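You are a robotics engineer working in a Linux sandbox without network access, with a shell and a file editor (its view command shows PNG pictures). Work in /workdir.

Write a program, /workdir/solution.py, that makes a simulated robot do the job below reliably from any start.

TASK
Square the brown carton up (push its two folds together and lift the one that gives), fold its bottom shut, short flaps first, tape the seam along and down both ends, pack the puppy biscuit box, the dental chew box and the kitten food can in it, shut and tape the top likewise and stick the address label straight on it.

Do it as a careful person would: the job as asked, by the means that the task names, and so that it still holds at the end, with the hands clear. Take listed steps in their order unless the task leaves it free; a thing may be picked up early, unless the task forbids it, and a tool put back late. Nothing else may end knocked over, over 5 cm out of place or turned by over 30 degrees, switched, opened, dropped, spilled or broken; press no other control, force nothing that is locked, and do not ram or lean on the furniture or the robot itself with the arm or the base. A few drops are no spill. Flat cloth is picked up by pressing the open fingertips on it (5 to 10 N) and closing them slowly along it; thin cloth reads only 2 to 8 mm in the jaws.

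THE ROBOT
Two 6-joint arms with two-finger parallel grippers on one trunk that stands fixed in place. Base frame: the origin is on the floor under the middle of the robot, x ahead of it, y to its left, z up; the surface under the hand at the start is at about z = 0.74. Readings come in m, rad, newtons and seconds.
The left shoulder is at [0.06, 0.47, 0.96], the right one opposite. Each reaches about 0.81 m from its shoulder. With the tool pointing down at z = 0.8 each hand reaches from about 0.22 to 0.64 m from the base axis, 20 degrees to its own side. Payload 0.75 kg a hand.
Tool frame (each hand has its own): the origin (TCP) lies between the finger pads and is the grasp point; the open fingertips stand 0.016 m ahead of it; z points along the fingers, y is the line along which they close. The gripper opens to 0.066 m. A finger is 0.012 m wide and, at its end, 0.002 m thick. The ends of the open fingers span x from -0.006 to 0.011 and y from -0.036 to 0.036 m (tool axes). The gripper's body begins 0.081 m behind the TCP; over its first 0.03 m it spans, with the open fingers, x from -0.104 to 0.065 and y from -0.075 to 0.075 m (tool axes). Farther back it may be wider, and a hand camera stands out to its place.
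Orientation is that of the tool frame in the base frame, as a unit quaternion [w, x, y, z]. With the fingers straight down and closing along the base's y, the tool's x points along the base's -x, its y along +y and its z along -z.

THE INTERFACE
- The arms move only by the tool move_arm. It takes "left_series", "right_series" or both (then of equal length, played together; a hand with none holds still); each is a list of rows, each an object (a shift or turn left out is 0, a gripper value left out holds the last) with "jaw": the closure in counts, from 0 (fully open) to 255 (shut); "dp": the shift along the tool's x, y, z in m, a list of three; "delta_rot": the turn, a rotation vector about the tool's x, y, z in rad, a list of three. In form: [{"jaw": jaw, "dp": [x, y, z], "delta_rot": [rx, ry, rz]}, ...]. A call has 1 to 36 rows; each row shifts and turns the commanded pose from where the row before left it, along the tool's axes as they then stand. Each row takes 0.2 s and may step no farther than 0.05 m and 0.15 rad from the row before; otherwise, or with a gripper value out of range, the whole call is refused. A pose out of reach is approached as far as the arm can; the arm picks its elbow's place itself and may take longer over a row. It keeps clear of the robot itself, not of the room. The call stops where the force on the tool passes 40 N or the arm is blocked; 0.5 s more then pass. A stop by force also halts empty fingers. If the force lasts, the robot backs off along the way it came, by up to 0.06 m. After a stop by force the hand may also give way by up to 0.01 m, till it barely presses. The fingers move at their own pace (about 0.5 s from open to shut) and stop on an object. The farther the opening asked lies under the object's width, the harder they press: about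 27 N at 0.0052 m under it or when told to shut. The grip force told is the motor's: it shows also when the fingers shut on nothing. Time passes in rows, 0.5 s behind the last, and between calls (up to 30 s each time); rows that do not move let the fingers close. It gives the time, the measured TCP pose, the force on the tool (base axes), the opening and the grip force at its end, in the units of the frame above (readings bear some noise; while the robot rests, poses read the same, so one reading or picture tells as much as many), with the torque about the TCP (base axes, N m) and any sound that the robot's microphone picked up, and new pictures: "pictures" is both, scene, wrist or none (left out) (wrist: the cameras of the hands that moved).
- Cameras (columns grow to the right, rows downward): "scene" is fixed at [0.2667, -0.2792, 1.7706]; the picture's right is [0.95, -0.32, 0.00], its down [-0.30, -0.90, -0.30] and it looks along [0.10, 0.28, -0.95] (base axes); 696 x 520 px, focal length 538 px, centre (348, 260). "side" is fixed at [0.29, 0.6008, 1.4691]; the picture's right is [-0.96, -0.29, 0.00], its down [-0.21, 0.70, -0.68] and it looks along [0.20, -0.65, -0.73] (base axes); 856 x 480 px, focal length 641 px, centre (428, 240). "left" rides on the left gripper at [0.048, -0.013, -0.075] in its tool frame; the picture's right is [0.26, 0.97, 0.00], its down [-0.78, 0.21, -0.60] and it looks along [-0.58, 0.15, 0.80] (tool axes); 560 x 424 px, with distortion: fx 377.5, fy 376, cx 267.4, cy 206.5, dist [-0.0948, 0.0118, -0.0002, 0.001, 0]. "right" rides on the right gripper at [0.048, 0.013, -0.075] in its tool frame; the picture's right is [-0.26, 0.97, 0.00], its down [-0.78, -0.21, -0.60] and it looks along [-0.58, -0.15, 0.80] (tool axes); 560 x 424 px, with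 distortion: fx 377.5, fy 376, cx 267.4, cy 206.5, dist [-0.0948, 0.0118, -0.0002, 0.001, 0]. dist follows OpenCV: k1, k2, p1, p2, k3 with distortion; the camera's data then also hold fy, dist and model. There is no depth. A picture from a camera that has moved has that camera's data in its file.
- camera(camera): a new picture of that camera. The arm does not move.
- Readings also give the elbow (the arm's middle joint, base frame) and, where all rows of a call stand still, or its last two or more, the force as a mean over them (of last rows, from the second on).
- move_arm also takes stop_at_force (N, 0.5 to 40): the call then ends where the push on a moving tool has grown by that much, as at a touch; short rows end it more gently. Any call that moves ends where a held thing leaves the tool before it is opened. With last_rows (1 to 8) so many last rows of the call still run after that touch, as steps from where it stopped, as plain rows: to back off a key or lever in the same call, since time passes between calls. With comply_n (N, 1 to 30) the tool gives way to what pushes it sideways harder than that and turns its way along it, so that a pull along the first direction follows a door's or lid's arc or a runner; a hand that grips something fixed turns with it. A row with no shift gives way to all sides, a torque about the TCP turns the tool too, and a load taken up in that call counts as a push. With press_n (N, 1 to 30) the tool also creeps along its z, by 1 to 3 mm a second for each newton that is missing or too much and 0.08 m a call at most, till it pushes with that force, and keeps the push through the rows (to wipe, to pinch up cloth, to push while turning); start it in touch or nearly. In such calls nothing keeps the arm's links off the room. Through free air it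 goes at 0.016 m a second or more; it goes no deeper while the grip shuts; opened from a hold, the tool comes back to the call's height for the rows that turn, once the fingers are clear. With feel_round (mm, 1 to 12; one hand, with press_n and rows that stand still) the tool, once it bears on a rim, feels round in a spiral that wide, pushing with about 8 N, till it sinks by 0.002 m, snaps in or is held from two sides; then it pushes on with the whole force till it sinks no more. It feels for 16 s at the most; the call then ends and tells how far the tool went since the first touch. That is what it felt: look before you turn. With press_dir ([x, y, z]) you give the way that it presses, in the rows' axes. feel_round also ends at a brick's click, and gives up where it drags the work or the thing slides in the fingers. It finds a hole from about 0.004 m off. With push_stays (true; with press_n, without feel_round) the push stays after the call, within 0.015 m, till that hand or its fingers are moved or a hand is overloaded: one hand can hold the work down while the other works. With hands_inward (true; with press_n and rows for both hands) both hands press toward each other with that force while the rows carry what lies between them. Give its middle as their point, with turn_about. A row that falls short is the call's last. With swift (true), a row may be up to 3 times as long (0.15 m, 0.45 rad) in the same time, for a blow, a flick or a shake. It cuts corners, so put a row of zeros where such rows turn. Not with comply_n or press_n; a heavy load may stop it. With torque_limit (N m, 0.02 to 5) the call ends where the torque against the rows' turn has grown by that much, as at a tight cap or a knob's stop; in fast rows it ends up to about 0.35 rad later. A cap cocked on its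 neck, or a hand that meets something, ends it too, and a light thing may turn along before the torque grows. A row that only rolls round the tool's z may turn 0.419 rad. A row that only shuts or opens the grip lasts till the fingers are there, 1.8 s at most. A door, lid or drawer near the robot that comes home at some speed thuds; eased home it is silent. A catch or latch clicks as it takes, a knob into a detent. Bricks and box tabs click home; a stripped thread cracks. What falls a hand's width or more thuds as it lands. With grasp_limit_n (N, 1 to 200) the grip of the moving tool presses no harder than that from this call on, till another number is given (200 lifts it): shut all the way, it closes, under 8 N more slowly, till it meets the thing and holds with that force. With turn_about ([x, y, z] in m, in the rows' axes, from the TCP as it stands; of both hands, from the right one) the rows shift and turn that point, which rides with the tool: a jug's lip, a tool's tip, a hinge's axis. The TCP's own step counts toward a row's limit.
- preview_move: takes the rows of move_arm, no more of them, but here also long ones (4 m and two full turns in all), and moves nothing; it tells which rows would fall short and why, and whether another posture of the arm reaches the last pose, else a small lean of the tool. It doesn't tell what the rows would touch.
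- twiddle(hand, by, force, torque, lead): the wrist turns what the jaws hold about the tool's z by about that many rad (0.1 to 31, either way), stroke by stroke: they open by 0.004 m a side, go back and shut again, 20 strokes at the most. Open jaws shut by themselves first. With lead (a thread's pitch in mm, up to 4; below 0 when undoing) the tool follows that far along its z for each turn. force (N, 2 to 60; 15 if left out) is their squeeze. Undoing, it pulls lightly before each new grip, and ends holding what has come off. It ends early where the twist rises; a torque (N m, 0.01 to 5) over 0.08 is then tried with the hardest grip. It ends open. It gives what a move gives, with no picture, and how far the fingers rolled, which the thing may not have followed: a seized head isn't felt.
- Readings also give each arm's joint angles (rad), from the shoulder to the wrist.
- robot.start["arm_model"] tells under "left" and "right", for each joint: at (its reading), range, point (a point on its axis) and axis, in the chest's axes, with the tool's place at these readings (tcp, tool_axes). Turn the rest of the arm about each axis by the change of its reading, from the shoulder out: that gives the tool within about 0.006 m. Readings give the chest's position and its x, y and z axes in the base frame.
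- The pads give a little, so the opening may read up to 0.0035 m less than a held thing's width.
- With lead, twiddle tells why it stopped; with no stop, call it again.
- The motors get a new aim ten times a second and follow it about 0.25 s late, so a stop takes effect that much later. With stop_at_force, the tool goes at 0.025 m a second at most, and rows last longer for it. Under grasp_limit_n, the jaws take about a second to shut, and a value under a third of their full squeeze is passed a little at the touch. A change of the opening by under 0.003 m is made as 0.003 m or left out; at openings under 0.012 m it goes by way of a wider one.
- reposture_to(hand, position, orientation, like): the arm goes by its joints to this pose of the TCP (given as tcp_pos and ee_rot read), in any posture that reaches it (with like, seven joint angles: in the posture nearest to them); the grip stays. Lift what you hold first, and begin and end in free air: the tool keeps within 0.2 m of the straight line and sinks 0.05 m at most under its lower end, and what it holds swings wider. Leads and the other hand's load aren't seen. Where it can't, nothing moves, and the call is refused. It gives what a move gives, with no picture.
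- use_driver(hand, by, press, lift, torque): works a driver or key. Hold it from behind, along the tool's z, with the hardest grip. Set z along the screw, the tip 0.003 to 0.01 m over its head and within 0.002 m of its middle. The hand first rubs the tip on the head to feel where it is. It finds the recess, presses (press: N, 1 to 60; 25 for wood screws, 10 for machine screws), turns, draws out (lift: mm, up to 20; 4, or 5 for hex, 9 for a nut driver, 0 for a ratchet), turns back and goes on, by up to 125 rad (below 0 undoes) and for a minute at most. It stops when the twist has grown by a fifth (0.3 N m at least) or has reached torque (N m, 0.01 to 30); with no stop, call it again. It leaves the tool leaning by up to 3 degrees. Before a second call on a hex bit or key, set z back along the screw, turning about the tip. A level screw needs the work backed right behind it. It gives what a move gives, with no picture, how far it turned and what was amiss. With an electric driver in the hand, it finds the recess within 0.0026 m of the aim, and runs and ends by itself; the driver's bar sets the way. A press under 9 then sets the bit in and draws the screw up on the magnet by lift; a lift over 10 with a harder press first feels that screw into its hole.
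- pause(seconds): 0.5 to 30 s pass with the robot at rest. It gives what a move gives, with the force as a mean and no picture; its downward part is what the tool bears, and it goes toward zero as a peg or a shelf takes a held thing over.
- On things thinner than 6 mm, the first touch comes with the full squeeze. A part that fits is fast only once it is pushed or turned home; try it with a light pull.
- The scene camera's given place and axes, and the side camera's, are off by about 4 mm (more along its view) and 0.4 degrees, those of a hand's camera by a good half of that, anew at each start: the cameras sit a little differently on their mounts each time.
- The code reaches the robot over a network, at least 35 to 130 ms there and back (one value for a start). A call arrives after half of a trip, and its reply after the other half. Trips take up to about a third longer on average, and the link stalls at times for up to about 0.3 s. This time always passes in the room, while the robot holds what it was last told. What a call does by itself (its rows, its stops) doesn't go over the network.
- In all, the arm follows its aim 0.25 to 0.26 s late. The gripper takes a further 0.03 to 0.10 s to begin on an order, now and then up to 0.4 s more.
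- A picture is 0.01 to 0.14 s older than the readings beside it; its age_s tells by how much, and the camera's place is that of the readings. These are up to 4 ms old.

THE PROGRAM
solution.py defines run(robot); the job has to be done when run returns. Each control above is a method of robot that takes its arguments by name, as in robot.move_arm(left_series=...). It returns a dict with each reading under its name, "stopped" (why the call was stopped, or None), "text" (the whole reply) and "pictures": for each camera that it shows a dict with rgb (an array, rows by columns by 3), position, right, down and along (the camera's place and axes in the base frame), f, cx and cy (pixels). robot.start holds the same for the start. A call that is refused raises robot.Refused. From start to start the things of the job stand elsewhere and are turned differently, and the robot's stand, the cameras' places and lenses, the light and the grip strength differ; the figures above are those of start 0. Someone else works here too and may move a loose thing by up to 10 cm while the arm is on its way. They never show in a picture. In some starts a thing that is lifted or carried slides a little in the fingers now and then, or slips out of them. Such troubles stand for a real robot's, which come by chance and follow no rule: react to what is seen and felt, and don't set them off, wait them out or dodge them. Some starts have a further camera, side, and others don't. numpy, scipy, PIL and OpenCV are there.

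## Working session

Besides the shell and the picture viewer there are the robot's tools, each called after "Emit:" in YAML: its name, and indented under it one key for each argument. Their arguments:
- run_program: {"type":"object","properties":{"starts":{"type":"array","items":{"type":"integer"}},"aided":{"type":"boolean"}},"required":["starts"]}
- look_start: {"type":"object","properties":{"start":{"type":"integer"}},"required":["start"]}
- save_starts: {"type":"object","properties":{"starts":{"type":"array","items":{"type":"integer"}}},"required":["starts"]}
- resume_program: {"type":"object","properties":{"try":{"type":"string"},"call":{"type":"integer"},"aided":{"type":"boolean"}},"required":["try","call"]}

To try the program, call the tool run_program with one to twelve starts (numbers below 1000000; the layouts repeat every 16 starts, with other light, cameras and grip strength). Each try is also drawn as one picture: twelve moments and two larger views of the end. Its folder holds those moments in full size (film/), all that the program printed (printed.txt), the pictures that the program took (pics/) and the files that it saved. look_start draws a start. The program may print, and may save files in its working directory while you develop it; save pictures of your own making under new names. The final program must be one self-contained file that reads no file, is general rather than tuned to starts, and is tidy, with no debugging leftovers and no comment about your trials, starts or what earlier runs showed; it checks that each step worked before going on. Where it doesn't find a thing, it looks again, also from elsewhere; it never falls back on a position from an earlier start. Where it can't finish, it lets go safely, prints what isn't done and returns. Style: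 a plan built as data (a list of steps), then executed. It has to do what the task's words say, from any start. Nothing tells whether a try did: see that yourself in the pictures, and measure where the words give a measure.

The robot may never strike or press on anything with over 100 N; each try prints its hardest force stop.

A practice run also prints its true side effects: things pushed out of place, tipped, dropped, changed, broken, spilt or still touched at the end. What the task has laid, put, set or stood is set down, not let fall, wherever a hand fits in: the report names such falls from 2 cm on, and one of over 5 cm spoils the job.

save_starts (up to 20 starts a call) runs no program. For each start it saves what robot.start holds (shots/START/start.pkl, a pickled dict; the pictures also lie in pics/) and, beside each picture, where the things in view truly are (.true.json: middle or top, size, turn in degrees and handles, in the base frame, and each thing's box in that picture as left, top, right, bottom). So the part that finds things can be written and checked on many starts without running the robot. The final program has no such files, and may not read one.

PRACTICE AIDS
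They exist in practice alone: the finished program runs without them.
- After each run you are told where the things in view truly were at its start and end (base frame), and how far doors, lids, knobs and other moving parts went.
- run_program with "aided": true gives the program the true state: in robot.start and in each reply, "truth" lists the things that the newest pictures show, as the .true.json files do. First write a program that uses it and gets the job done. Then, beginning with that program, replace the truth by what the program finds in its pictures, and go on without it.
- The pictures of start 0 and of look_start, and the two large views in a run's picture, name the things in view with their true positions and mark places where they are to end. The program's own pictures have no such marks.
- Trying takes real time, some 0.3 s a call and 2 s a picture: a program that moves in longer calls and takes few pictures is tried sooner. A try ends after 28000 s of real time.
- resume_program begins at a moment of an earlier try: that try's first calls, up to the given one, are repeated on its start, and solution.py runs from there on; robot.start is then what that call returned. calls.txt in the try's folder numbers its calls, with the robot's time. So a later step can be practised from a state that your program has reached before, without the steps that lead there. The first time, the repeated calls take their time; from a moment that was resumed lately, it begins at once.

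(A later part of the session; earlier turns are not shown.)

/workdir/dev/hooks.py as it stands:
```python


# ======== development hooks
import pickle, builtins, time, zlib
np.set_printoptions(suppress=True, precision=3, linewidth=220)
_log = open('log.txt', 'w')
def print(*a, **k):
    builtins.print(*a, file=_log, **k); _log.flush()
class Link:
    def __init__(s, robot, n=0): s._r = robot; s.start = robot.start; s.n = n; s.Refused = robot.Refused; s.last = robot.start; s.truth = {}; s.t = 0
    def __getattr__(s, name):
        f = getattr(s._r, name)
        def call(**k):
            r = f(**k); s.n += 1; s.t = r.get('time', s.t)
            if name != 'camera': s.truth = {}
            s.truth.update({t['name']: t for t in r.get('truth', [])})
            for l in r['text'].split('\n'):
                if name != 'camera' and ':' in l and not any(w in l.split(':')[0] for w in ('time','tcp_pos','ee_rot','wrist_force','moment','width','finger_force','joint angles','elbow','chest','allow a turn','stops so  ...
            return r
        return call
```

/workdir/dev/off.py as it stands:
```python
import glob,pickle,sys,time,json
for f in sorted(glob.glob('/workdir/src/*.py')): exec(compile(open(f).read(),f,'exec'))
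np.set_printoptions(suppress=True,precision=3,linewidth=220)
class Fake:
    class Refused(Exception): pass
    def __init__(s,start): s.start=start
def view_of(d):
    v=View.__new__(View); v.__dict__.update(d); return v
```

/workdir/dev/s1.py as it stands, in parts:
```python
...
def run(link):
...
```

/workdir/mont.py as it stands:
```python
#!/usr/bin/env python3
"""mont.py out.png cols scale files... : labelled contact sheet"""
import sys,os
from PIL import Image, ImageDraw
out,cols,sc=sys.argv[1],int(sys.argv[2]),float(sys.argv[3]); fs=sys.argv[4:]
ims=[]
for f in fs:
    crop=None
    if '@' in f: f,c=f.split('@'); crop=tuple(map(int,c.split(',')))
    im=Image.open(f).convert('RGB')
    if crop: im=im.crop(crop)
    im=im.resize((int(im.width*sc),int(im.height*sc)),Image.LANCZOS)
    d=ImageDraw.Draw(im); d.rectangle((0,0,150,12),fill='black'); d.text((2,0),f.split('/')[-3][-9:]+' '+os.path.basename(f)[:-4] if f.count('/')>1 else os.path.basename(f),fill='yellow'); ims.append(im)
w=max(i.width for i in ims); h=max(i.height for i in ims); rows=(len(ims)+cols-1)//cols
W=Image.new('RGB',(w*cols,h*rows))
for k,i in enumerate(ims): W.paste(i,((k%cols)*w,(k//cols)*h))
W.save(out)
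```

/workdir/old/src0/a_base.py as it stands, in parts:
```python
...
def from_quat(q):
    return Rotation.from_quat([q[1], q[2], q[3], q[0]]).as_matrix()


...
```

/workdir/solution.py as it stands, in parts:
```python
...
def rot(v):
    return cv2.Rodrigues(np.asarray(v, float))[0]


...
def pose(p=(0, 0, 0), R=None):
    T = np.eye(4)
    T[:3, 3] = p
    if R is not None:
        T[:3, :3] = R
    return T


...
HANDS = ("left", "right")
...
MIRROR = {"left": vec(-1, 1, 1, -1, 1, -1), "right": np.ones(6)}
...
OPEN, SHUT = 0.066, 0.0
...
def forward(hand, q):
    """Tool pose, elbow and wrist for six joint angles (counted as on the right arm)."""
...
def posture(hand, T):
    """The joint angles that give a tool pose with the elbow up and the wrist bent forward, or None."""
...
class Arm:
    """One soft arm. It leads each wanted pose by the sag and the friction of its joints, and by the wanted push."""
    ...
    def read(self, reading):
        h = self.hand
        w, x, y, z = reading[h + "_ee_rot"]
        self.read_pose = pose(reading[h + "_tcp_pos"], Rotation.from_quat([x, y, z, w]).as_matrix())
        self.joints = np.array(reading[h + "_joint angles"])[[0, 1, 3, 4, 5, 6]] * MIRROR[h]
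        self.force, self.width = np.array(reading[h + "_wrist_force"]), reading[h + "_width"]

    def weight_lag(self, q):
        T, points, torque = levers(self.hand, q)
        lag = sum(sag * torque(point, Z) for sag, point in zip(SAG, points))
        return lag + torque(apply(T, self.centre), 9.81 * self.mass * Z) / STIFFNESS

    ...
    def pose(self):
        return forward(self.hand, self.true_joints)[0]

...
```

Emit:
run_program:
  starts: [0,1,2,3,4,6,8,12]
  aided: true

```text
start 0: the program crashed; ended at 8 s after 4 calls; force stops 0; side effects: none; picture: runs/087_start0/film.png
truly, at the start (base frame, m): brown carton middle [0.46, -0.113, 0.742], turned -90.0 degrees; puppy biscuit box middle [0.445, 0.137, 0.759], turned -86.0 degrees; brown carton inside top [0.415, -0.113, 0.828], turned -90.0 degrees; dental chew box middle [0.316, 0.192, 0.756], turned 68.0 degrees; kitten food can middle [0.369, 0.095, 0.759], turned -88.0 degrees; address label middle [0.575, 0.147, 0.815], turned -90.0 degrees; brown carton left bottom flap middle [0.37, -0.077, 0.749], turned to 0.0 degrees (shut 90.0, open 0.0); brown carton front bottom flap middle [0.366, -0.113, 0.742], turned to 0.0 degrees (shut 90.0, open 0.0); brown carton left wall middle [0.46, -0.077, 0.749], turned to 2.0 degrees (shut 90.0, open 0.0); orange ball middle [0.327, 0.301, 0.762], turned -90.0 degrees; brown carton back bottom flap middle [0.366, -0.282, 0.752], turned to 0.0 degrees (shut 90.0, open 0.0); blue ball middle [0.389, 0.301, 0.762], turned -90.0 degrees; brown carton back wall middle [0.46, -0.282, 0.752], turned to 178.0 degrees (shut 90.0, open 0.0); brown carton left top flap middle [0.55, -0.077, 0.749], turned to 0.0 degrees (shut 90.0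, open 0.0); brown carton front top flap middle [0.554, -0.113, 0.742], turned to 0.0 degrees (shut 90.0, open 0.0); thumb nut middle [0.47, 0.27, 0.747], turned -90.0 degrees
truly, at the end (base frame, m): brown carton middle [0.46, -0.113, 0.742], turned -90.0 degrees; puppy biscuit box middle [0.445, 0.137, 0.759], turned -86.0 degrees; brown carton inside top [0.415, -0.113, 0.828], turned -90.0 degrees; dental chew box middle [0.316, 0.192, 0.756], turned 68.0 degrees; kitten food can middle [0.369, 0.095, 0.759], turned -88.0 degrees; address label middle [0.575, 0.147, 0.815], turned -90.0 degrees; orange ball middle [0.327, 0.301, 0.762], turned -90.0 degrees; blue ball middle [0.389, 0.301, 0.762], turned -90.0 degrees; red tape gun middle [0.474, -0.515, 0.769], turned 5.0 degrees; ball stand middle [0.358, 0.332, 0.744], turned -90.0 degrees; yellow ball middle [0.389, 0.363, 0.762], turned -90.0 degrees; thumb nut middle [0.47, 0.27, 0.747], turned -90.0 degrees; brown carton right bottom flap middle [0.37, -0.318, 0.745], turned to -0.0 degrees (shut 90.0, open 0.0); brown carton back bottom flap middle [0.366, -0.282, 0.752], turned to 0.0 degrees (shut 90.0, open 0.0); brown carton right wall middle [0.46, -0.318, 0.745], turned to 2.0 degrees (shut 90.0, open 0.0); pompom teaser middle [0.56, 0.267, 0.778], turned -90.0 degrees
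truly, parts that move: brown carton left bottom flap turns from 90 (shut) to 0 (open) degrees: 0 at the start, 0 to 0 on the way, 0 at the end; brown carton front bottom flap turns from 90 (shut) to 0 (open) degrees: 0 at the start, 0 to 0 on the way, 0 at the end; brown carton left wall turns from 90 (shut) to 0 (open) degrees: 2 at the start, 2 to 2 on the way, 2 at the end; brown carton back bottom flap turns from 90 (shut) to 0 (open) degrees: 0 at the start, 0 to 0 on the way, 0 at the end; brown carton back wall turns from 90 (shut) to 0 (open) degrees: 178 at the start, 178 to 178 on the way, 178 at the end; brown carton left top flap turns from 90 (shut) to 0 (open) degrees: 0 at the start, 0 to 0 on the way, 0 at the end; brown carton front top flap turns from 90 (shut) to 0 (open) degrees: 0 at the start, 0 to 0 on the way, 0 at the end; brown carton back top flap turns from 90 (shut) to 0 (open) degrees: 0 at the start, 0 to 0 on the way, 0 at the end
Traceback (most recent call last):
  File "solution.py", line 721, in run
    views += [e.shoot(h) for h in HANDS]; truth.update(link.truth)
              ~~~~~~~^^^
  File "solution.py", line 562, in shoot
    view = View(camera, self.robot.call("camera", camera=camera)["pictures"][camera])
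                        ~~~~~~~~~~~~~~~^^^^^^^^^^^^^^^^^^^^^^^^^
  File "solution.py", line 403, in call
    arm.read(reading)
    ~~~~~~~~^^^^^^^^^
  File "solution.py", line 273, in read
    w, x, y, z = reading[h + "_ee_rot"]
                 ~~~~~~~^^^^^^^^^^^^^^^
KeyError: 'left_ee_rot'

start 1: the program crashed; ended at 8 s after 4 calls; force stops 0; side effects: none; picture: runs/087_start1/film.png
truly, at the start (base frame, m): brown carton middle [0.46, -0.113, 0.742], turned -90.0 degrees; puppy biscuit box middle [0.481, 0.086, 0.759], turned 70.0 degrees; brown carton inside top [0.415, -0.113, 0.828], turned -90.0 degrees; dental chew box middle [0.313, 0.223, 0.756], turned 93.0 degrees; kitten food can middle [0.317, 0.087, 0.759], turned 77.0 degrees; address label middle [0.575, 0.147, 0.815], turned -90.0 degrees; brown carton left bottom flap middle [0.37, -0.077, 0.749], turned to 0.0 degrees (shut 90.0, open 0.0); brown carton front bottom flap middle [0.366, -0.113, 0.742], turned to 0.0 degrees (shut 90.0, open 0.0); brown carton back bottom flap middle [0.366, -0.282, 0.752], turned to 0.0 degrees (shut 90.0, open 0.0); brown carton left wall middle [0.46, -0.077, 0.749], turned to 2.0 degrees (shut 90.0, open 0.0); orange ball middle [0.327, 0.301, 0.762], turned -90.0 degrees; brown carton right bottom flap middle [0.37, -0.318, 0.745], turned to -0.0 degrees (shut 90.0, open 0.0); brown carton back wall middle [0.46, -0.282, 0.752], turned to 178.0 degrees (shut 90.0, open 0.0); blue ball middle [0.389, 0.301, 0.762], turned -90.0 degrees; brown carton right wall middle [0.46, -0.318, 0.745], turned to 2.0 degrees (shut 90.0, open 0.0); brown carton left top flap middle [0.55, -0.077, 0.749], turned to 0.0 degrees (shut 90.0,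 open 0.0)
truly, at the end (base frame, m): brown carton middle [0.46, -0.113, 0.742], turned -90.0 degrees; puppy biscuit box middle [0.481, 0.086, 0.759], turned 70.0 degrees; brown carton inside top [0.415, -0.113, 0.828], turned -90.0 degrees; dental chew box middle [0.313, 0.223, 0.756], turned 93.0 degrees; kitten food can middle [0.317, 0.087, 0.759], turned 77.0 degrees; address label middle [0.575, 0.147, 0.815], turned -90.0 degrees; orange ball middle [0.327, 0.301, 0.762], turned -90.0 degrees; blue ball middle [0.389, 0.301, 0.762], turned -90.0 degrees; red tape gun middle [0.474, -0.515, 0.769], turned 5.0 degrees; green ball middle [0.327, 0.363, 0.762], turned -90.0 degrees; brown carton right bottom flap middle [0.37, -0.318, 0.745], turned to -0.0 degrees (shut 90.0, open 0.0); thumb nut middle [0.47, 0.27, 0.747], turned -90.0 degrees; ball stand middle [0.358, 0.332, 0.744], turned -90.0 degrees; yellow ball middle [0.389, 0.363, 0.762], turned -90.0 degrees; brown carton back bottom flap middle [0.366, -0.282, 0.752], turned to 0.0 degrees (shut 90.0, open 0.0); brown carton right wall middle [0.46, -0.318, 0.745], turned to 2.0 degrees (shut 90.0, open 0.0)
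truly, parts that move: brown carton left bottom flap turns from 90 (shut) to 0 (open) degrees: 0 at the start, 0 to 0 on the way, 0 at the end; brown carton front bottom flap turns from 90 (shut) to 0 (open) degrees: 0 at the start, 0 to 0 on the way, 0 at the end; brown carton back bottom flap turns from 90 (shut) to 0 (open) degrees: 0 at the start, 0 to 0 on the way, 0 at the end; brown carton left wall turns from 90 (shut) to 0 (open) degrees: 2 at the start, 2 to 2 on the way, 2 at the end; brown carton right bottom flap turns from 90 (shut) to 0 (open) degrees: -0 at the start, -0 to -0 on the way, -0 at the end; brown carton back wall turns from 90 (shut) to 0 (open) degrees: 178 at the start, 178 to 178 on the way, 178 at the end; brown carton right wall turns from 90 (shut) to 0 (open) degrees: 2 at the start, 2 to 2 on the way, 2 at the end; brown carton left top flap turns from 90 (shut) to 0 (open) degrees: 0 at the start, 0 to 0 on the way, 0 at the end
Traceback (most recent call last):
  File "solution.py", line 721, in run
    views += [e.shoot(h) for h in HANDS]; truth.update(link.truth)
              ~~~~~~~^^^
  File "solution.py", line 562, in shoot
    view = View(camera, self.robot.call("camera", camera=camera)["pictures"][camera])
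                        ~~~~~~~~~~~~~~~^^^^^^^^^^^^^^^^^^^^^^^^^
  File "solution.py", line 403, in call
    arm.read(reading)
    ~~~~~~~~^^^^^^^^^
  File "solution.py", line 273, in read
    w, x, y, z = reading[h + "_ee_rot"]
                 ~~~~~~~^^^^^^^^^^^^^^^
KeyError: 'left_ee_rot'

start 2: the program crashed; ended at 8 s after 4 calls; force stops 0; side effects: none; picture: runs/087_start2/film.png
truly, at the start (base frame, m): brown carton middle [0.412, -0.149, 0.742], turned -92.0 degrees; puppy biscuit box middle [0.422, 0.121, 0.759], turned 24.0 degrees; brown carton inside top [0.368, -0.147, 0.828], turned -92.0 degrees; dental chew box middle [0.388, 0.031, 0.756], turned -9.0 degrees; kitten food can middle [0.287, 0.036, 0.759], turned -108.0 degrees; address label middle [0.535, 0.052, 0.815], turned -94.0 degrees; brown carton back top flap middle [0.501, -0.321, 0.752], turned to 0.0 degrees (shut 90.0, open 0.0); brown carton back wall middle [0.407, -0.319, 0.752], turned to 178.0 degrees (shut 90.0, open 0.0); blue ball middle [0.339, 0.251, 0.762], turned -90.0 degrees; thumb nut middle [0.42, 0.221, 0.747], turned -90.0 degrees; orange ball middle [0.277, 0.251, 0.762], turned -90.0 degrees; brown carton back bottom flap middle [0.314, -0.316, 0.752], turned to 0.0 degrees (shut 90.0, open 0.0); brown carton left bottom flap middle [0.324, -0.111, 0.749], turned to 0.0 degrees (shut 90.0, open 0.0); pompom teaser middle [0.51, 0.217, 0.778], turned -90.0 degrees; label feeder middle [0.561, 0.051, 0.777], turned -94.0 degrees; brown carton left wall middle [0.413, -0.114, 0.749], turned to 2.0 degrees (shut 90.0, open 0.0)
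truly, at the end (base frame, m): brown carton middle [0.412, -0.149, 0.742], turned -92.0 degrees; puppy biscuit box middle [0.422, 0.121, 0.759], turned 24.0 degrees; brown carton inside top [0.368, -0.147, 0.828], turned -92.0 degrees; dental chew box middle [0.388, 0.031, 0.756], turned -9.0 degrees; kitten food can middle [0.287, 0.036, 0.759], turned -108.0 degrees; address label middle [0.535, 0.052, 0.815], turned -94.0 degrees; blue ball middle [0.339, 0.251, 0.762], turned -90.0 degrees; red tape gun middle [0.42, -0.53, 0.769], turned 15.0 degrees; orange ball middle [0.277, 0.251, 0.762], turned -90.0 degrees; yellow ball middle [0.339, 0.313, 0.762], turned -90.0 degrees; thumb nut middle [0.42, 0.221, 0.747], turned -90.0 degrees; green ball middle [0.277, 0.313, 0.762], turned -90.0 degrees; ball stand middle [0.308, 0.283, 0.744], turned -90.0 degrees; brown carton right bottom flap middle [0.316, -0.351, 0.745], turned to -0.0 degrees (shut 90.0, open 0.0); pompom teaser middle [0.51, 0.217, 0.778], turned -90.0 degrees; brown carton back wall middle [0.407, -0.319, 0.752], turned to 178.0 degrees (shut 90.0, open 0.0)
truly, parts that move: brown carton back top flap turns from 90 (shut) to 0 (open) degrees: 0 at the start, 0 to 0 on the way, 0 at the end; brown carton back wall turns from 90 (shut) to 0 (open) degrees: 178 at the start, 178 to 178 on the way, 178 at the end; brown carton back bottom flap turns from 90 (shut) to 0 (open) degrees: 0 at the start, 0 to 0 on the way, 0 at the end; brown carton left bottom flap turns from 90 (shut) to 0 (open) degrees: 0 at the start, 0 to 0 on the way, 0 at the end; brown carton left wall turns from 90 (shut) to 0 (open) degrees: 2 at the start, 2 to 2 on the way, 2 at the end; brown carton right bottom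 flap turns from 90 (shut) to 0 (open) degrees: -0 at the start, -0 to -0 on the way, -0 at the end
Traceback (most recent call last):
  File "solution.py", line 721, in run
    views += [e.shoot(h) for h in HANDS]; truth.update(link.truth)
              ~~~~~~~^^^
  File "solution.py", line 562, in shoot
    view = View(camera, self.robot.call("camera", camera=camera)["pictures"][camera])
                        ~~~~~~~~~~~~~~~^^^^^^^^^^^^^^^^^^^^^^^^^
  File "solution.py", line 403, in call
    arm.read(reading)
    ~~~~~~~~^^^^^^^^^
  File "solution.py", line 273, in read
    w, x, y, z = reading[h + "_ee_rot"]
                 ~~~~~~~^^^^^^^^^^^^^^^
KeyError: 'left_ee_rot'

start 3: the program crashed; ended at 8 s after 4 calls; force stops 0; side effects: none; picture: runs/087_start3/film.png
truly, at the start (base frame, m): brown carton middle [0.373, -0.189, 0.742], turned -88.0 degrees; puppy biscuit box middle [0.408, 0.07, 0.759], turned -117.0 degrees; brown carton inside top [0.328, -0.191, 0.828], turned -88.0 degrees; dental chew box middle [0.319, 0.175, 0.756], turned -173.0 degrees; kitten food can middle [0.293, 0.07, 0.759], turned -81.0 degrees; address label middle [0.544, 0.124, 0.815], turned -95.0 degrees; blue ball middle [0.339, 0.251, 0.762], turned -90.0 degrees; thumb nut middle [0.42, 0.221, 0.747], turned -90.0 degrees; orange ball middle [0.277, 0.251, 0.762], turned -90.0 degrees; brown carton left bottom flap middle [0.281, -0.158, 0.749], turned to 0.0 degrees (shut 90.0, open 0.0); brown carton left wall middle [0.371, -0.154, 0.749], turned to 2.0 degrees (shut 90.0, open 0.0); pompom teaser middle [0.51, 0.217, 0.778], turned -90.0 degrees; brown carton front bottom flap middle [0.279, -0.193, 0.742], turned to 0.0 degrees (shut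 90.0, open 0.0); label feeder middle [0.57, 0.121, 0.777], turned -95.0 degrees; ball stand middle [0.308, 0.283, 0.744], turned -90.0 degrees; yellow ball middle [0.339, 0.313, 0.762], turned -90.0 degrees
truly, at the end (base frame, m): brown carton middle [0.373, -0.189, 0.742], turned -88.0 degrees; puppy biscuit box middle [0.408, 0.07, 0.759], turned -117.0 degrees; brown carton inside top [0.328, -0.191, 0.828], turned -88.0 degrees; dental chew box middle [0.319, 0.175, 0.756], turned -173.0 degrees; kitten food can middle [0.293, 0.07, 0.759], turned -81.0 degrees; address label middle [0.544, 0.124, 0.815], turned -95.0 degrees; blue ball middle [0.339, 0.251, 0.762], turned -90.0 degrees; orange ball middle [0.277, 0.251, 0.762], turned -90.0 degrees; brown carton back wall middle [0.38, -0.359, 0.752], turned to 178.0 degrees (shut 90.0, open 0.0); yellow ball middle [0.339, 0.313, 0.762], turned -90.0 degrees; thumb nut middle [0.42, 0.221, 0.747], turned -90.0 degrees; red tape gun middle [0.472, -0.535, 0.769], turned 1.0 degrees; green ball middle [0.277, 0.313, 0.762], turned -90.0 degrees; brown carton back bottom flap middle [0.286, -0.363, 0.752], turned to 0.0 degrees (shut 90.0, open 0.0); ball stand middle [0.308, 0.283, 0.744], turned -90.0 degrees; pompom teaser middle [0.51, 0.217, 0.778], turned -90.0 degrees
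truly, parts that move: brown carton left bottom flap turns from 90 (shut) to 0 (open) degrees: 0 at the start, 0 to 0 on the way, 0 at the end; brown carton left wall turns from 90 (shut) to 0 (open) degrees: 2 at the start, 2 to 2 on the way, 2 at the end; brown carton front bottom flap turns from 90 (shut) to 0 (open) degrees: 0 at the start, 0 to 0 on the way, 0 at the end; brown carton back wall turns from 90 (shut) to 0 (open) degrees: 178 at the start, 178 to 178 on the way, 178 at the end; brown carton back bottom flap turns from 90 (shut) to 0 (open) degrees: 0 at the start, 0 to 0 on the way, 0 at the end
Traceback (most recent call last):
  File "solution.py", line 721, in run
    views += [e.shoot(h) for h in HANDS]; truth.update(link.truth)
              ~~~~~~~^^^
  File "solution.py", line 562, in shoot
    view = View(camera, self.robot.call("camera", camera=camera)["pictures"][camera])
                        ~~~~~~~~~~~~~~~^^^^^^^^^^^^^^^^^^^^^^^^^
  File "solution.py", line 403, in call
    arm.read(reading)
    ~~~~~~~~^^^^^^^^^
  File "solution.py", line 273, in read
    w, x, y, z = reading[h + "_ee_rot"]
                 ~~~~~~~^^^^^^^^^^^^^^^
KeyError: 'left_ee_rot'

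start 4: the program crashed; ended at 8 s after 4 calls; force stops 0; side effects: none; picture: runs/087_start4/film.png
truly, at the start (base frame, m): brown carton middle [0.493, -0.005, 0.742], turned -84.0 degrees; puppy biscuit box middle [0.467, 0.215, 0.759], turned -90.0 degrees; brown carton inside top [0.449, -0.009, 0.828], turned -84.0 degrees; dental chew box middle [0.362, 0.3, 0.756], turned -76.0 degrees; kitten food can middle [0.325, 0.179, 0.759], turned -85.0 degrees; address label middle [0.555, 0.2, 0.815], turned -87.0 degrees; brown carton front bottom flap middle [0.4, -0.015, 0.742], turned to 0.0 degrees (shut 90.0, open 0.0); brown carton left bottom flap middle [0.4, 0.021, 0.749], turned to 0.0 degrees (shut 90.0, open 0.0); brown carton back bottom flap middle [0.417, -0.183, 0.752], turned to 0.0 degrees (shut 90.0, open 0.0); brown carton left wall middle [0.489, 0.03, 0.749], turned to 2.0 degrees (shut 90.0, open 0.0); orange ball middle [0.327, 0.401, 0.762], turned -90.0 degrees; blue ball middle [0.389, 0.401, 0.762], turned -90.0 degrees; brown carton back wall middle [0.511, -0.174, 0.752], turned to 178.0 degrees (shut 90.0, open 0.0); green ball middle [0.327, 0.463, 0.762], turned -90.0 degrees; yellow ball middle [0.389, 0.463, 0.762], turned -90.0 degrees; thumb nut middle [0.47, 0.37, 0.747], turned -90.0 degrees
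truly, at the end (base frame, m): brown carton middle [0.493, -0.005, 0.742], turned -84.0 degrees; puppy biscuit box middle [0.467, 0.215, 0.759], turned -90.0 degrees; brown carton inside top [0.449, -0.009, 0.828], turned -84.0 degrees; dental chew box middle [0.362, 0.3, 0.756], turned -76.0 degrees; kitten food can middle [0.325, 0.179, 0.759], turned -85.0 degrees; address label middle [0.555, 0.2, 0.815], turned -87.0 degrees; red tape gun middle [0.475, -0.389, 0.769], turned 13.0 degrees; brown carton left bottom flap middle [0.4, 0.021, 0.749], turned to 0.0 degrees (shut 90.0, open 0.0); orange ball middle [0.327, 0.401, 0.762], turned -90.0 degrees; blue ball middle [0.389, 0.401, 0.762], turned -90.0 degrees; label feeder middle [0.581, 0.202, 0.777], turned -87.0 degrees; brown carton left wall middle [0.489, 0.03, 0.749], turned to 2.0 degrees (shut 90.0, open 0.0); brown carton front bottom flap middle [0.4, -0.015, 0.742], turned to 0.0 degrees (shut 90.0, open 0.0); thumb nut middle [0.47, 0.37, 0.747], turned -90.0 degrees; brown carton right bottom flap middle [0.425, -0.218, 0.745], turned to -0.0 degrees (shut 90.0, open 0.0); ball stand middle [0.358, 0.432, 0.744], turned -90.0 degrees
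truly, parts that move: brown carton front bottom flap turns from 90 (shut) to 0 (open) degrees: 0 at the start, 0 to 0 on the way, 0 at the end; brown carton left bottom flap turns from 90 (shut) to 0 (open) degrees: 0 at the start, 0 to 0 on the way, 0 at the end; brown carton back bottom flap turns from 90 (shut) to 0 (open) degrees: 0 at the start, 0 to 0 on the way, 0 at the end; brown carton left wall turns from 90 (shut) to 0 (open) degrees: 2 at the start, 2 to 2 on the way, 2 at the end; brown carton back wall turns from 90 (shut) to 0 (open) degrees: 178 at the start, 178 to 178 on the way, 178 at the end; brown carton right bottom flap turns from 90 (shut) to 0 (open) degrees: -0 at the start, -0 to -0 on the way, -0 at the end
Traceback (most recent call last):
  File "solution.py", line 721, in run
    views += [e.shoot(h) for h in HANDS]; truth.update(link.truth)
              ~~~~~~~^^^
  File "solution.py", line 562, in shoot
    view = View(camera, self.robot.call("camera", camera=camera)["pictures"][camera])
                        ~~~~~~~~~~~~~~~^^^^^^^^^^^^^^^^^^^^^^^^^
  File "solution.py", line 403, in call
    arm.read(reading)
    ~~~~~~~~^^^^^^^^^
  File "solution.py", line 273, in read
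    w, x, y, z = reading[h + "_ee_rot"]
                 ~~~~~~~^^^^^^^^^^^^^^^
KeyError: 'left_ee_rot'

start 6: the program crashed; ended at 8 s after 4 calls; force stops 0; side effects: none; picture: runs/087_start6/film.png
truly, at the start (base frame, m): brown carton middle [0.372, -0.172, 0.742], turned -92.0 degrees; puppy biscuit box middle [0.402, 0.034, 0.759], turned -146.0 degrees; brown carton inside top [0.327, -0.17, 0.828], turned -92.0 degrees; dental chew box middle [0.351, 0.153, 0.756], turned 117.0 degrees; kitten food can middle [0.289, 0.048, 0.759], turned -75.0 degrees; address label middle [0.529, 0.061, 0.815], turned -82.0 degrees; brown carton left wall middle [0.373, -0.137, 0.749], turned to 2.0 degrees (shut 90.0, open 0.0); brown carton left top flap middle [0.463, -0.14, 0.749], turned to 0.0 degrees (shut 90.0, open 0.0); brown carton left bottom flap middle [0.283, -0.133, 0.749], turned to 0.0 degrees (shut 90.0, open 0.0); brown carton front top flap middle [0.466, -0.175, 0.742], turned to 0.0 degrees (shut 90.0, open 0.0); brown carton front bottom flap middle [0.278, -0.168, 0.742], turned to 0.0 degrees (shut 90.0, open 0.0); brown carton back wall middle [0.366, -0.342, 0.752], turned to 178.0 degrees (shut 90.0, open 0.0); brown carton back top flap middle [0.46, -0.345, 0.752], turned to 0.0 degrees (shut 90.0, open 0.0); brown carton back bottom flap middle [0.272, -0.338, 0.752], turned to 0.0 degrees (shut 90.0, open 0.0); brown carton right wall middle [0.365, -0.377, 0.745], turned to 2.0 degrees (shut 90.0, open 0.0); brown carton right bottom flap middle [0.275, -0.373, 0.745], turned to -0.0 degrees (shut 90.0, open 0.0)
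truly, at the end (base frame, m): brown carton middle [0.372, -0.172, 0.742], turned -92.0 degrees; puppy biscuit box middle [0.402, 0.034, 0.759], turned -146.0 degrees; brown carton inside top [0.327, -0.17, 0.828], turned -92.0 degrees; dental chew box middle [0.351, 0.153, 0.756], turned 117.0 degrees; kitten food can middle [0.289, 0.048, 0.759], turned -75.0 degrees; address label middle [0.529, 0.061, 0.815], turned -82.0 degrees; blue ball middle [0.339, 0.251, 0.762], turned -90.0 degrees; red tape gun middle [0.404, -0.541, 0.769], turned 21.0 degrees; orange ball middle [0.277, 0.251, 0.762], turned -90.0 degrees; brown carton right wall middle [0.365, -0.377, 0.745], turned to 2.0 degrees (shut 90.0, open 0.0); thumb nut middle [0.42, 0.22, 0.747], turned -90.0 degrees; yellow ball middle [0.339, 0.313, 0.762], turned -90.0 degrees; brown carton back wall middle [0.366, -0.342, 0.752], turned to 178.0 degrees (shut 90.0, open 0.0); green ball middle [0.277, 0.313, 0.762], turned -90.0 degrees; ball stand middle [0.308, 0.282, 0.744], turned -90.0 degrees; pompom teaser middle [0.51, 0.217, 0.778], turned -90.0 degrees
truly, parts that move: brown carton left wall turns from 90 (shut) to 0 (open) degrees: 2 at the start, 2 to 2 on the way, 2 at the end; brown carton left top flap turns from 90 (shut) to 0 (open) degrees: 0 at the start, 0 to 0 on the way, 0 at the end; brown carton left bottom flap turns from 90 (shut) to 0 (open) degrees: 0 at the start, 0 to 0 on the way, 0 at the end; brown carton front top flap turns from 90 (shut) to 0 (open) degrees: 0 at the start, 0 to 0 on the way, 0 at the end; brown carton front bottom flap turns from 90 (shut) to 0 (open) degrees: 0 at the start, 0 to 0 on the way, 0 at the end; brown carton back wall turns from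 90 (shut) to 0 (open) degrees: 178 at the start, 178 to 178 on the way, 178 at the end; brown carton back top flap turns from 90 (shut) to 0 (open) degrees: 0 at the start, 0 to 0 on the way, 0 at the end; brown carton back bottom flap turns from 90 (shut) to 0 (open) degrees: 0 at the start, 0 to 0 on the way, 0 at the end
Traceback (most recent call last):
  File "solution.py", line 721, in run
    views += [e.shoot(h) for h in HANDS]; truth.update(link.truth)
              ~~~~~~~^^^
  File "solution.py", line 562, in shoot
    view = View(camera, self.robot.call("camera", camera=camera)["pictures"][camera])
                        ~~~~~~~~~~~~~~~^^^^^^^^^^^^^^^^^^^^^^^^^
  File "solution.py", line 403, in call
    arm.read(reading)
    ~~~~~~~~^^^^^^^^^
  File "solution.py", line 273, in read
    w, x, y, z = reading[h + "_ee_rot"]
                 ~~~~~~~^^^^^^^^^^^^^^^
KeyError: 'left_ee_rot'

start 8: the program crashed; ended at 8 s after 4 calls; force stops 0; side effects: none; picture: runs/087_start8/film.png
truly, at the start (base frame, m): brown carton middle [0.433, -0.139, 0.742], turned -71.0 degrees; puppy biscuit box middle [0.424, 0.103, 0.759], turned 88.0 degrees; brown carton inside top [0.391, -0.153, 0.828], turned -71.0 degrees; dental chew box middle [0.39, 0.22, 0.756], turned 153.0 degrees; kitten food can middle [0.318, 0.08, 0.759], turned -88.0 degrees; address label middle [0.604, 0.088, 0.815], turned -84.0 degrees; brown carton left bottom flap middle [0.336, -0.134, 0.749], turned to 0.0 degrees (shut 90.0, open 0.0); brown carton front bottom flap middle [0.344, -0.169, 0.742], turned to 0.0 degrees (shut 90.0, open 0.0); brown carton left wall middle [0.421, -0.106, 0.749], turned to 2.0 degrees (shut 90.0, open 0.0); brown carton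 left top flap middle [0.507, -0.077, 0.749], turned to 0.0 degrees (shut 90.0, open 0.0); orange ball middle [0.327, 0.301, 0.762], turned -90.0 degrees; brown carton back bottom flap middle [0.398, -0.33, 0.752], turned to 0.0 degrees (shut 90.0, open 0.0); brown carton front top flap middle [0.522, -0.109, 0.742], turned to 0.0 degrees (shut 90.0, open 0.0); blue ball middle [0.389, 0.301, 0.762], turned -90.0 degrees; brown carton back wall middle [0.487, -0.3, 0.752], turned to 178.0 degrees (shut 90.0, open 0.0); brown carton right bottom flap middle [0.413, -0.362, 0.745], turned to -0.0 degrees (shut 90.0, open 0.0)
truly, at the end (base frame, m): brown carton middle [0.433, -0.139, 0.742], turned -71.0 degrees; puppy biscuit box middle [0.424, 0.103, 0.759], turned 88.0 degrees; brown carton inside top [0.391, -0.153, 0.828], turned -71.0 degrees; dental chew box middle [0.39, 0.22, 0.756], turned 153.0 degrees; kitten food can middle [0.318, 0.08, 0.759], turned -88.0 degrees; address label middle [0.604, 0.088, 0.815], turned -84.0 degrees; orange ball middle [0.327, 0.301, 0.762], turned -90.0 degrees; blue ball middle [0.389, 0.301, 0.762], turned -90.0 degrees; brown carton right bottom flap middle [0.413, -0.362, 0.745], turned to -0.0 degrees (shut 90.0, open 0.0); brown carton back bottom flap middle [0.398, -0.33, 0.752], turned to 0.0 degrees (shut 90.0, open 0.0); green ball middle [0.327, 0.363, 0.762], turned -90.0 degrees; ball stand middle [0.358, 0.332, 0.744], turned -90.0 degrees; yellow ball middle [0.389, 0.363, 0.762], turned -90.0 degrees; thumb nut middle [0.47, 0.27, 0.747], turned -90.0 degrees; red tape gun middle [0.529, -0.481, 0.769], turned 7.0 degrees; brown carton right wall middle [0.499, -0.333, 0.745], turned to 2.0 degrees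 (shut 90.0, open 0.0)
truly, parts that move: brown carton left bottom flap turns from 90 (shut) to 0 (open) degrees: 0 at the start, 0 to 0 on the way, 0 at the end; brown carton front bottom flap turns from 90 (shut) to 0 (open) degrees: 0 at the start, 0 to 0 on the way, 0 at the end; brown carton left wall turns from 90 (shut) to 0 (open) degrees: 2 at the start, 2 to 2 on the way, 2 at the end; brown carton left top flap turns from 90 (shut) to 0 (open) degrees: 0 at the start, 0 to 0 on the way, 0 at the end; brown carton back bottom flap turns from 90 (shut) to 0 (open) degrees: 0 at the start, 0 to 0 on the way, 0 at the end; brown carton front top flap turns from 90 (shut) to 0 (open) degrees: 0 at the start, 0 to 0 on the way, 0 at the end; brown carton back wall turns from 90 (shut) to 0 (open) degrees: 178 at the start, 178 to 178 on the way, 178 at the end; brown carton right bottom flap turns from 90 (shut) to 0 (open) degrees: -0 at the start, -0 to -0 on the way, -0 at the end
Traceback (most recent call last):
  File "solution.py", line 721, in run
    views += [e.shoot(h) for h in HANDS]; truth.update(link.truth)
              ~~~~~~~^^^
  File "solution.py", line 562, in shoot
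    view = View(camera, self.robot.call("camera", camera=camera)["pictures"][camera])
                        ~~~~~~~~~~~~~~~^^^^^^^^^^^^^^^^^^^^^^^^^
  File "solution.py", line 403, in call
    arm.read(reading)
    ~~~~~~~~^^^^^^^^^
  File "solution.py", line 273, in read
    w, x, y, z = reading[h + "_ee_rot"]
                 ~~~~~~~^^^^^^^^^^^^^^^
KeyError: 'left_ee_rot'

start 12: the program crashed; ended at 8 s after 4 calls; force stops 0; side effects: none; picture: runs/087_start12/film.png
truly, at the start (base frame, m): brown carton middle [0.435, -0.103, 0.742], turned -69.0 degrees; puppy biscuit box middle [0.431, 0.142, 0.759], turned 103.0 degrees; brown carton inside top [0.393, -0.119, 0.828], turned -69.0 degrees; dental chew box middle [0.334, 0.251, 0.756], turned -136.0 degrees; kitten food can middle [0.282, 0.023, 0.759], turned -78.0 degrees; address label middle [0.536, 0.151, 0.815], turned -85.0 degrees; brown carton front bottom flap middle [0.347, -0.137, 0.742], turned to 0.0 degrees (shut 90.0, open 0.0); brown carton left bottom flap middle [0.338, -0.102, 0.749], turned to 0.0 degrees (shut 90.0, open 0.0); brown carton back bottom flap middle [0.407, -0.295, 0.752], turned to 0.0 degrees (shut 90.0, open 0.0); brown carton left wall middle [0.422, -0.07, 0.749], turned to 2.0 degrees (shut 90.0, open 0.0); brown carton back wall middle [0.495, -0.262, 0.752], turned to 178.0 degrees (shut 90.0, open 0.0); brown carton right bottom flap middle [0.423, -0.327, 0.745], turned to -0.0 degrees (shut 90.0, open 0.0); brown carton front top flap middle [0.523, -0.07, 0.742], turned to 0.0 degrees (shut 90.0, open 0.0); brown carton left top flap middle [0.507, -0.039, 0.749], turned to 0.0 degrees (shut 90.0, open 0.0); brown carton back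 top flap middle [0.583, -0.229, 0.752], turned to 0.0 degrees (shut 90.0, open 0.0); blue ball middle [0.339, 0.351, 0.762], turned -90.0 degrees
truly, at the end (base frame, m): brown carton middle [0.435, -0.103, 0.742], turned -69.0 degrees; puppy biscuit box middle [0.431, 0.142, 0.759], turned 103.0 degrees; brown carton inside top [0.393, -0.119, 0.828], turned -69.0 degrees; dental chew box middle [0.334, 0.251, 0.756], turned -136.0 degrees; kitten food can middle [0.282, 0.023, 0.759], turned -78.0 degrees; address label middle [0.536, 0.151, 0.815], turned -85.0 degrees; red tape gun middle [0.443, -0.481, 0.769], turned 3.0 degrees; blue ball middle [0.339, 0.351, 0.762], turned -90.0 degrees; orange ball middle [0.277, 0.351, 0.762], turned -90.0 degrees; thumb nut middle [0.42, 0.32, 0.747], turned -90.0 degrees; brown carton right bottom flap middle [0.423, -0.327, 0.745], turned to -0.0 degrees (shut 90.0, open 0.0); brown carton back bottom flap middle [0.407, -0.295, 0.752], turned to 0.0 degrees (shut 90.0, open 0.0); pompom teaser middle [0.51, 0.317, 0.778], turned -90.0 degrees; ball stand middle [0.308, 0.382, 0.744], turned -90.0 degrees; yellow ball middle [0.339, 0.413, 0.762], turned -90.0 degrees; label feeder middle [0.562, 0.154, 0.777], turned -85.0 degrees
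truly, parts that move: brown carton front bottom flap turns from 90 (shut) to 0 (open) degrees: 0 at the start, 0 to 0 on the way, 0 at the end; brown carton left bottom flap turns from 90 (shut) to 0 (open) degrees: 0 at the start, 0 to 0 on the way, 0 at the end; brown carton back bottom flap turns from 90 (shut) to 0 (open) degrees: 0 at the start, 0 to 0 on the way, 0 at the end; brown carton left wall turns from 90 (shut) to 0 (open) degrees: 2 at the start, 2 to 2 on the way, 2 at the end; brown carton back wall turns from 90 (shut) to 0 (open) degrees: 178 at the start, 178 to 178 on the way, 178 at the end; brown carton right bottom flap turns from 90 (shut) to 0 (open) degrees: -0 at the start, -0 to -0 on the way, -0 at the end; brown carton front top flap turns from 90 (shut) to 0 (open) degrees: 0 at the start, 0 to 0 on the way, 0 at the end; brown carton left top flap turns from 90 (shut) to 0 (open) degrees: 0 at the start, 0 to 0 on the way, 0 at the end
Traceback (most recent call last):
  File "solution.py", line 721, in run
    views += [e.shoot(h) for h in HANDS]; truth.update(link.truth)
              ~~~~~~~^^^
  File "solution.py", line 562, in shoot
    view = View(camera, self.robot.call("camera", camera=camera)["pictures"][camera])
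                        ~~~~~~~~~~~~~~~^^^^^^^^^^^^^^^^^^^^^^^^^
  File "solution.py", line 403, in call
    arm.read(reading)
    ~~~~~~~~^^^^^^^^^
  File "solution.py", line 273, in read
    w, x, y, z = reading[h + "_ee_rot"]
                 ~~~~~~~^^^^^^^^^^^^^^^
KeyError: 'left_ee_rot'
```

```bash
cd /workdir; cat /tmp/mem.txt | paste - - | head -8; ls runs | tail -8; cat runs/087_start2/log.txt; ./mont.py v/m.png 6 0.42 $(ls runs/087_start2/pics/*.png | grep -v /000_)
```

```text
Mem:            3984         289        3644          13         271        3695	1
Mem:            3984         288        3643          13         272        3696	1
Mem:            3984         288        3643          13         272        3695	1
Mem:            3984         288        3644          13         272        3696	1
Mem:            3984         510        3407          13         287        3474	13
Mem:            3984         300        3638          13         266        3684	1
Mem:            3984         455        3468          13         281        3529	10
Mem:            3984         333        3592          13         279        3651	1
087_start0
087_start1
087_start12
087_start2
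087_start3
087_start4
087_start6
087_start8
```

View /workdir/v/m.png

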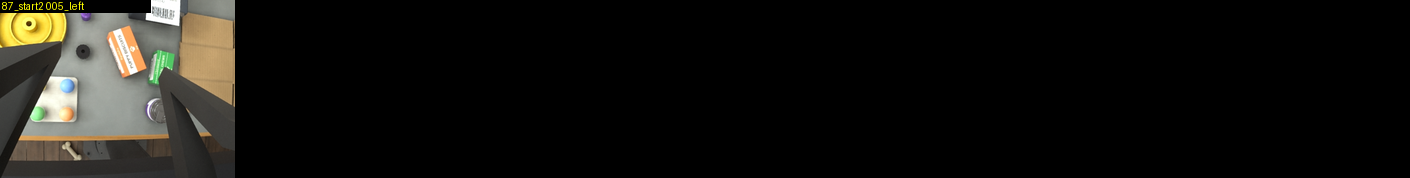

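```bash
cd /workdir; sed -i 's/view = View(camera, self.robot.call("camera", camera=camera)\["pictures"\]\[camera\])/view = View(camera, self.robot.link.camera(camera=camera)["pictures"][camera])/' src/c_eyes.py
cat >> dev/off.py <<'E'
class Mock:
    "kinematic stand-in for the robot"
    class Refused(Exception): pass
    def __init__(s,n):
        s.start=pickle.load(open(f'/workdir/shots/{n}/start.pkl','rb')); s.t=0; s.n=0; s.truth={}
        s.T={h:Arm(h,s.start).read_pose for h in HANDS}; s.w={h:OPEN for h in HANDS}; s.q={h:Arm(h,s.start).joints for h in HANDS}; s.A={h:Arm(h,s.start) for h in HANDS}
    def reading(s):
        r=dict(time=round(s.t,1),stopped=None,text='',pictures={}); s.n+=1
        for h in HANDS:
            q=posture(h,s.T[h]); q=s.q[h] if q is None else q-s.A[h].weight_lag(q); s.q[h]=q; T=forward(h,q)[0]; x,y,z,w=Rotation.from_matrix(T[:3,:3]).as_quat()
            r.update({h+'_tcp_pos':T[:3,3].tolist(),h+'_ee_rot':[w,x,y,z],h+'_joint angles':np.insert(q*MIRROR[h],2,0).tolist(),h+'_wrist_force':[0,0,0],h+'_width':s.w[h]})
        return r
    def move_arm(s,left_series,right_series):
        assert 1<=len(left_series)==len(right_series)<=36
        for h,rows in zip(HANDS,(left_series,right_series)):
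            for r in rows:
                json.dumps(r); assert np.linalg.norm(r['dp'])<=0.05 and np.linalg.norm(r['delta_rot'])<=0.15 and 0<=r['jaw']<=255
                s.T[h]=s.T[h]@pose(r['dp'],rot(r['delta_rot'])); s.w[h]=OPEN*(1-r['jaw']/255)
        s.t+=0.2*len(left_series)+0.65; return s.reading()
    def reposture_to(s,hand,position,orientation,like):
        w,x,y,z=orientation; s.T[hand]=pose(position,Rotation.from_quat([x,y,z,w]).as_matrix()); s.t+=1; return s.reading()
    def camera(s,camera): s.n+=1; s.t+=0.1; return dict(text='',pictures={camera:s.start['pictures'][camera]})
E
cat src/*.py dev/hooks.py dev/s1.py > solution.py; mkdir -p /tmp/m; cd /tmp/m; python3 - <<'E'
exec(open('/workdir/dev/off.py').read()); exec(open('/workdir/dev/hooks.py').read()); exec(open('/workdir/dev/s1.py').read())
run(Mock(0))
E
tail -3 log.txt
```

```text
22 46.0 [array([ 2.,  0., -6.]), array([ 0.,  3., -4.])] [-0.8  0.7  0.6  0.1  1.9  2.1] [ 0.9  0.5  1.2 -0.9  2.  -1.4]
25 51.5 [array([-1.,  3.,  3.]), array([ 3., -1., -5.])] [-0.6 -0.1  1.7 -0.2  0.7  2.7] [0.3 0.6 0.9 0.6 2.  1.3]
28 55.5 [array([-1.,  2., -1.]), array([-0., -0., -1.])] [-1.4 -0.6  2.4  1.2  0.7  1.3] [-0.9 -0.9  2.6  1.2  1.5  1.8]
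```

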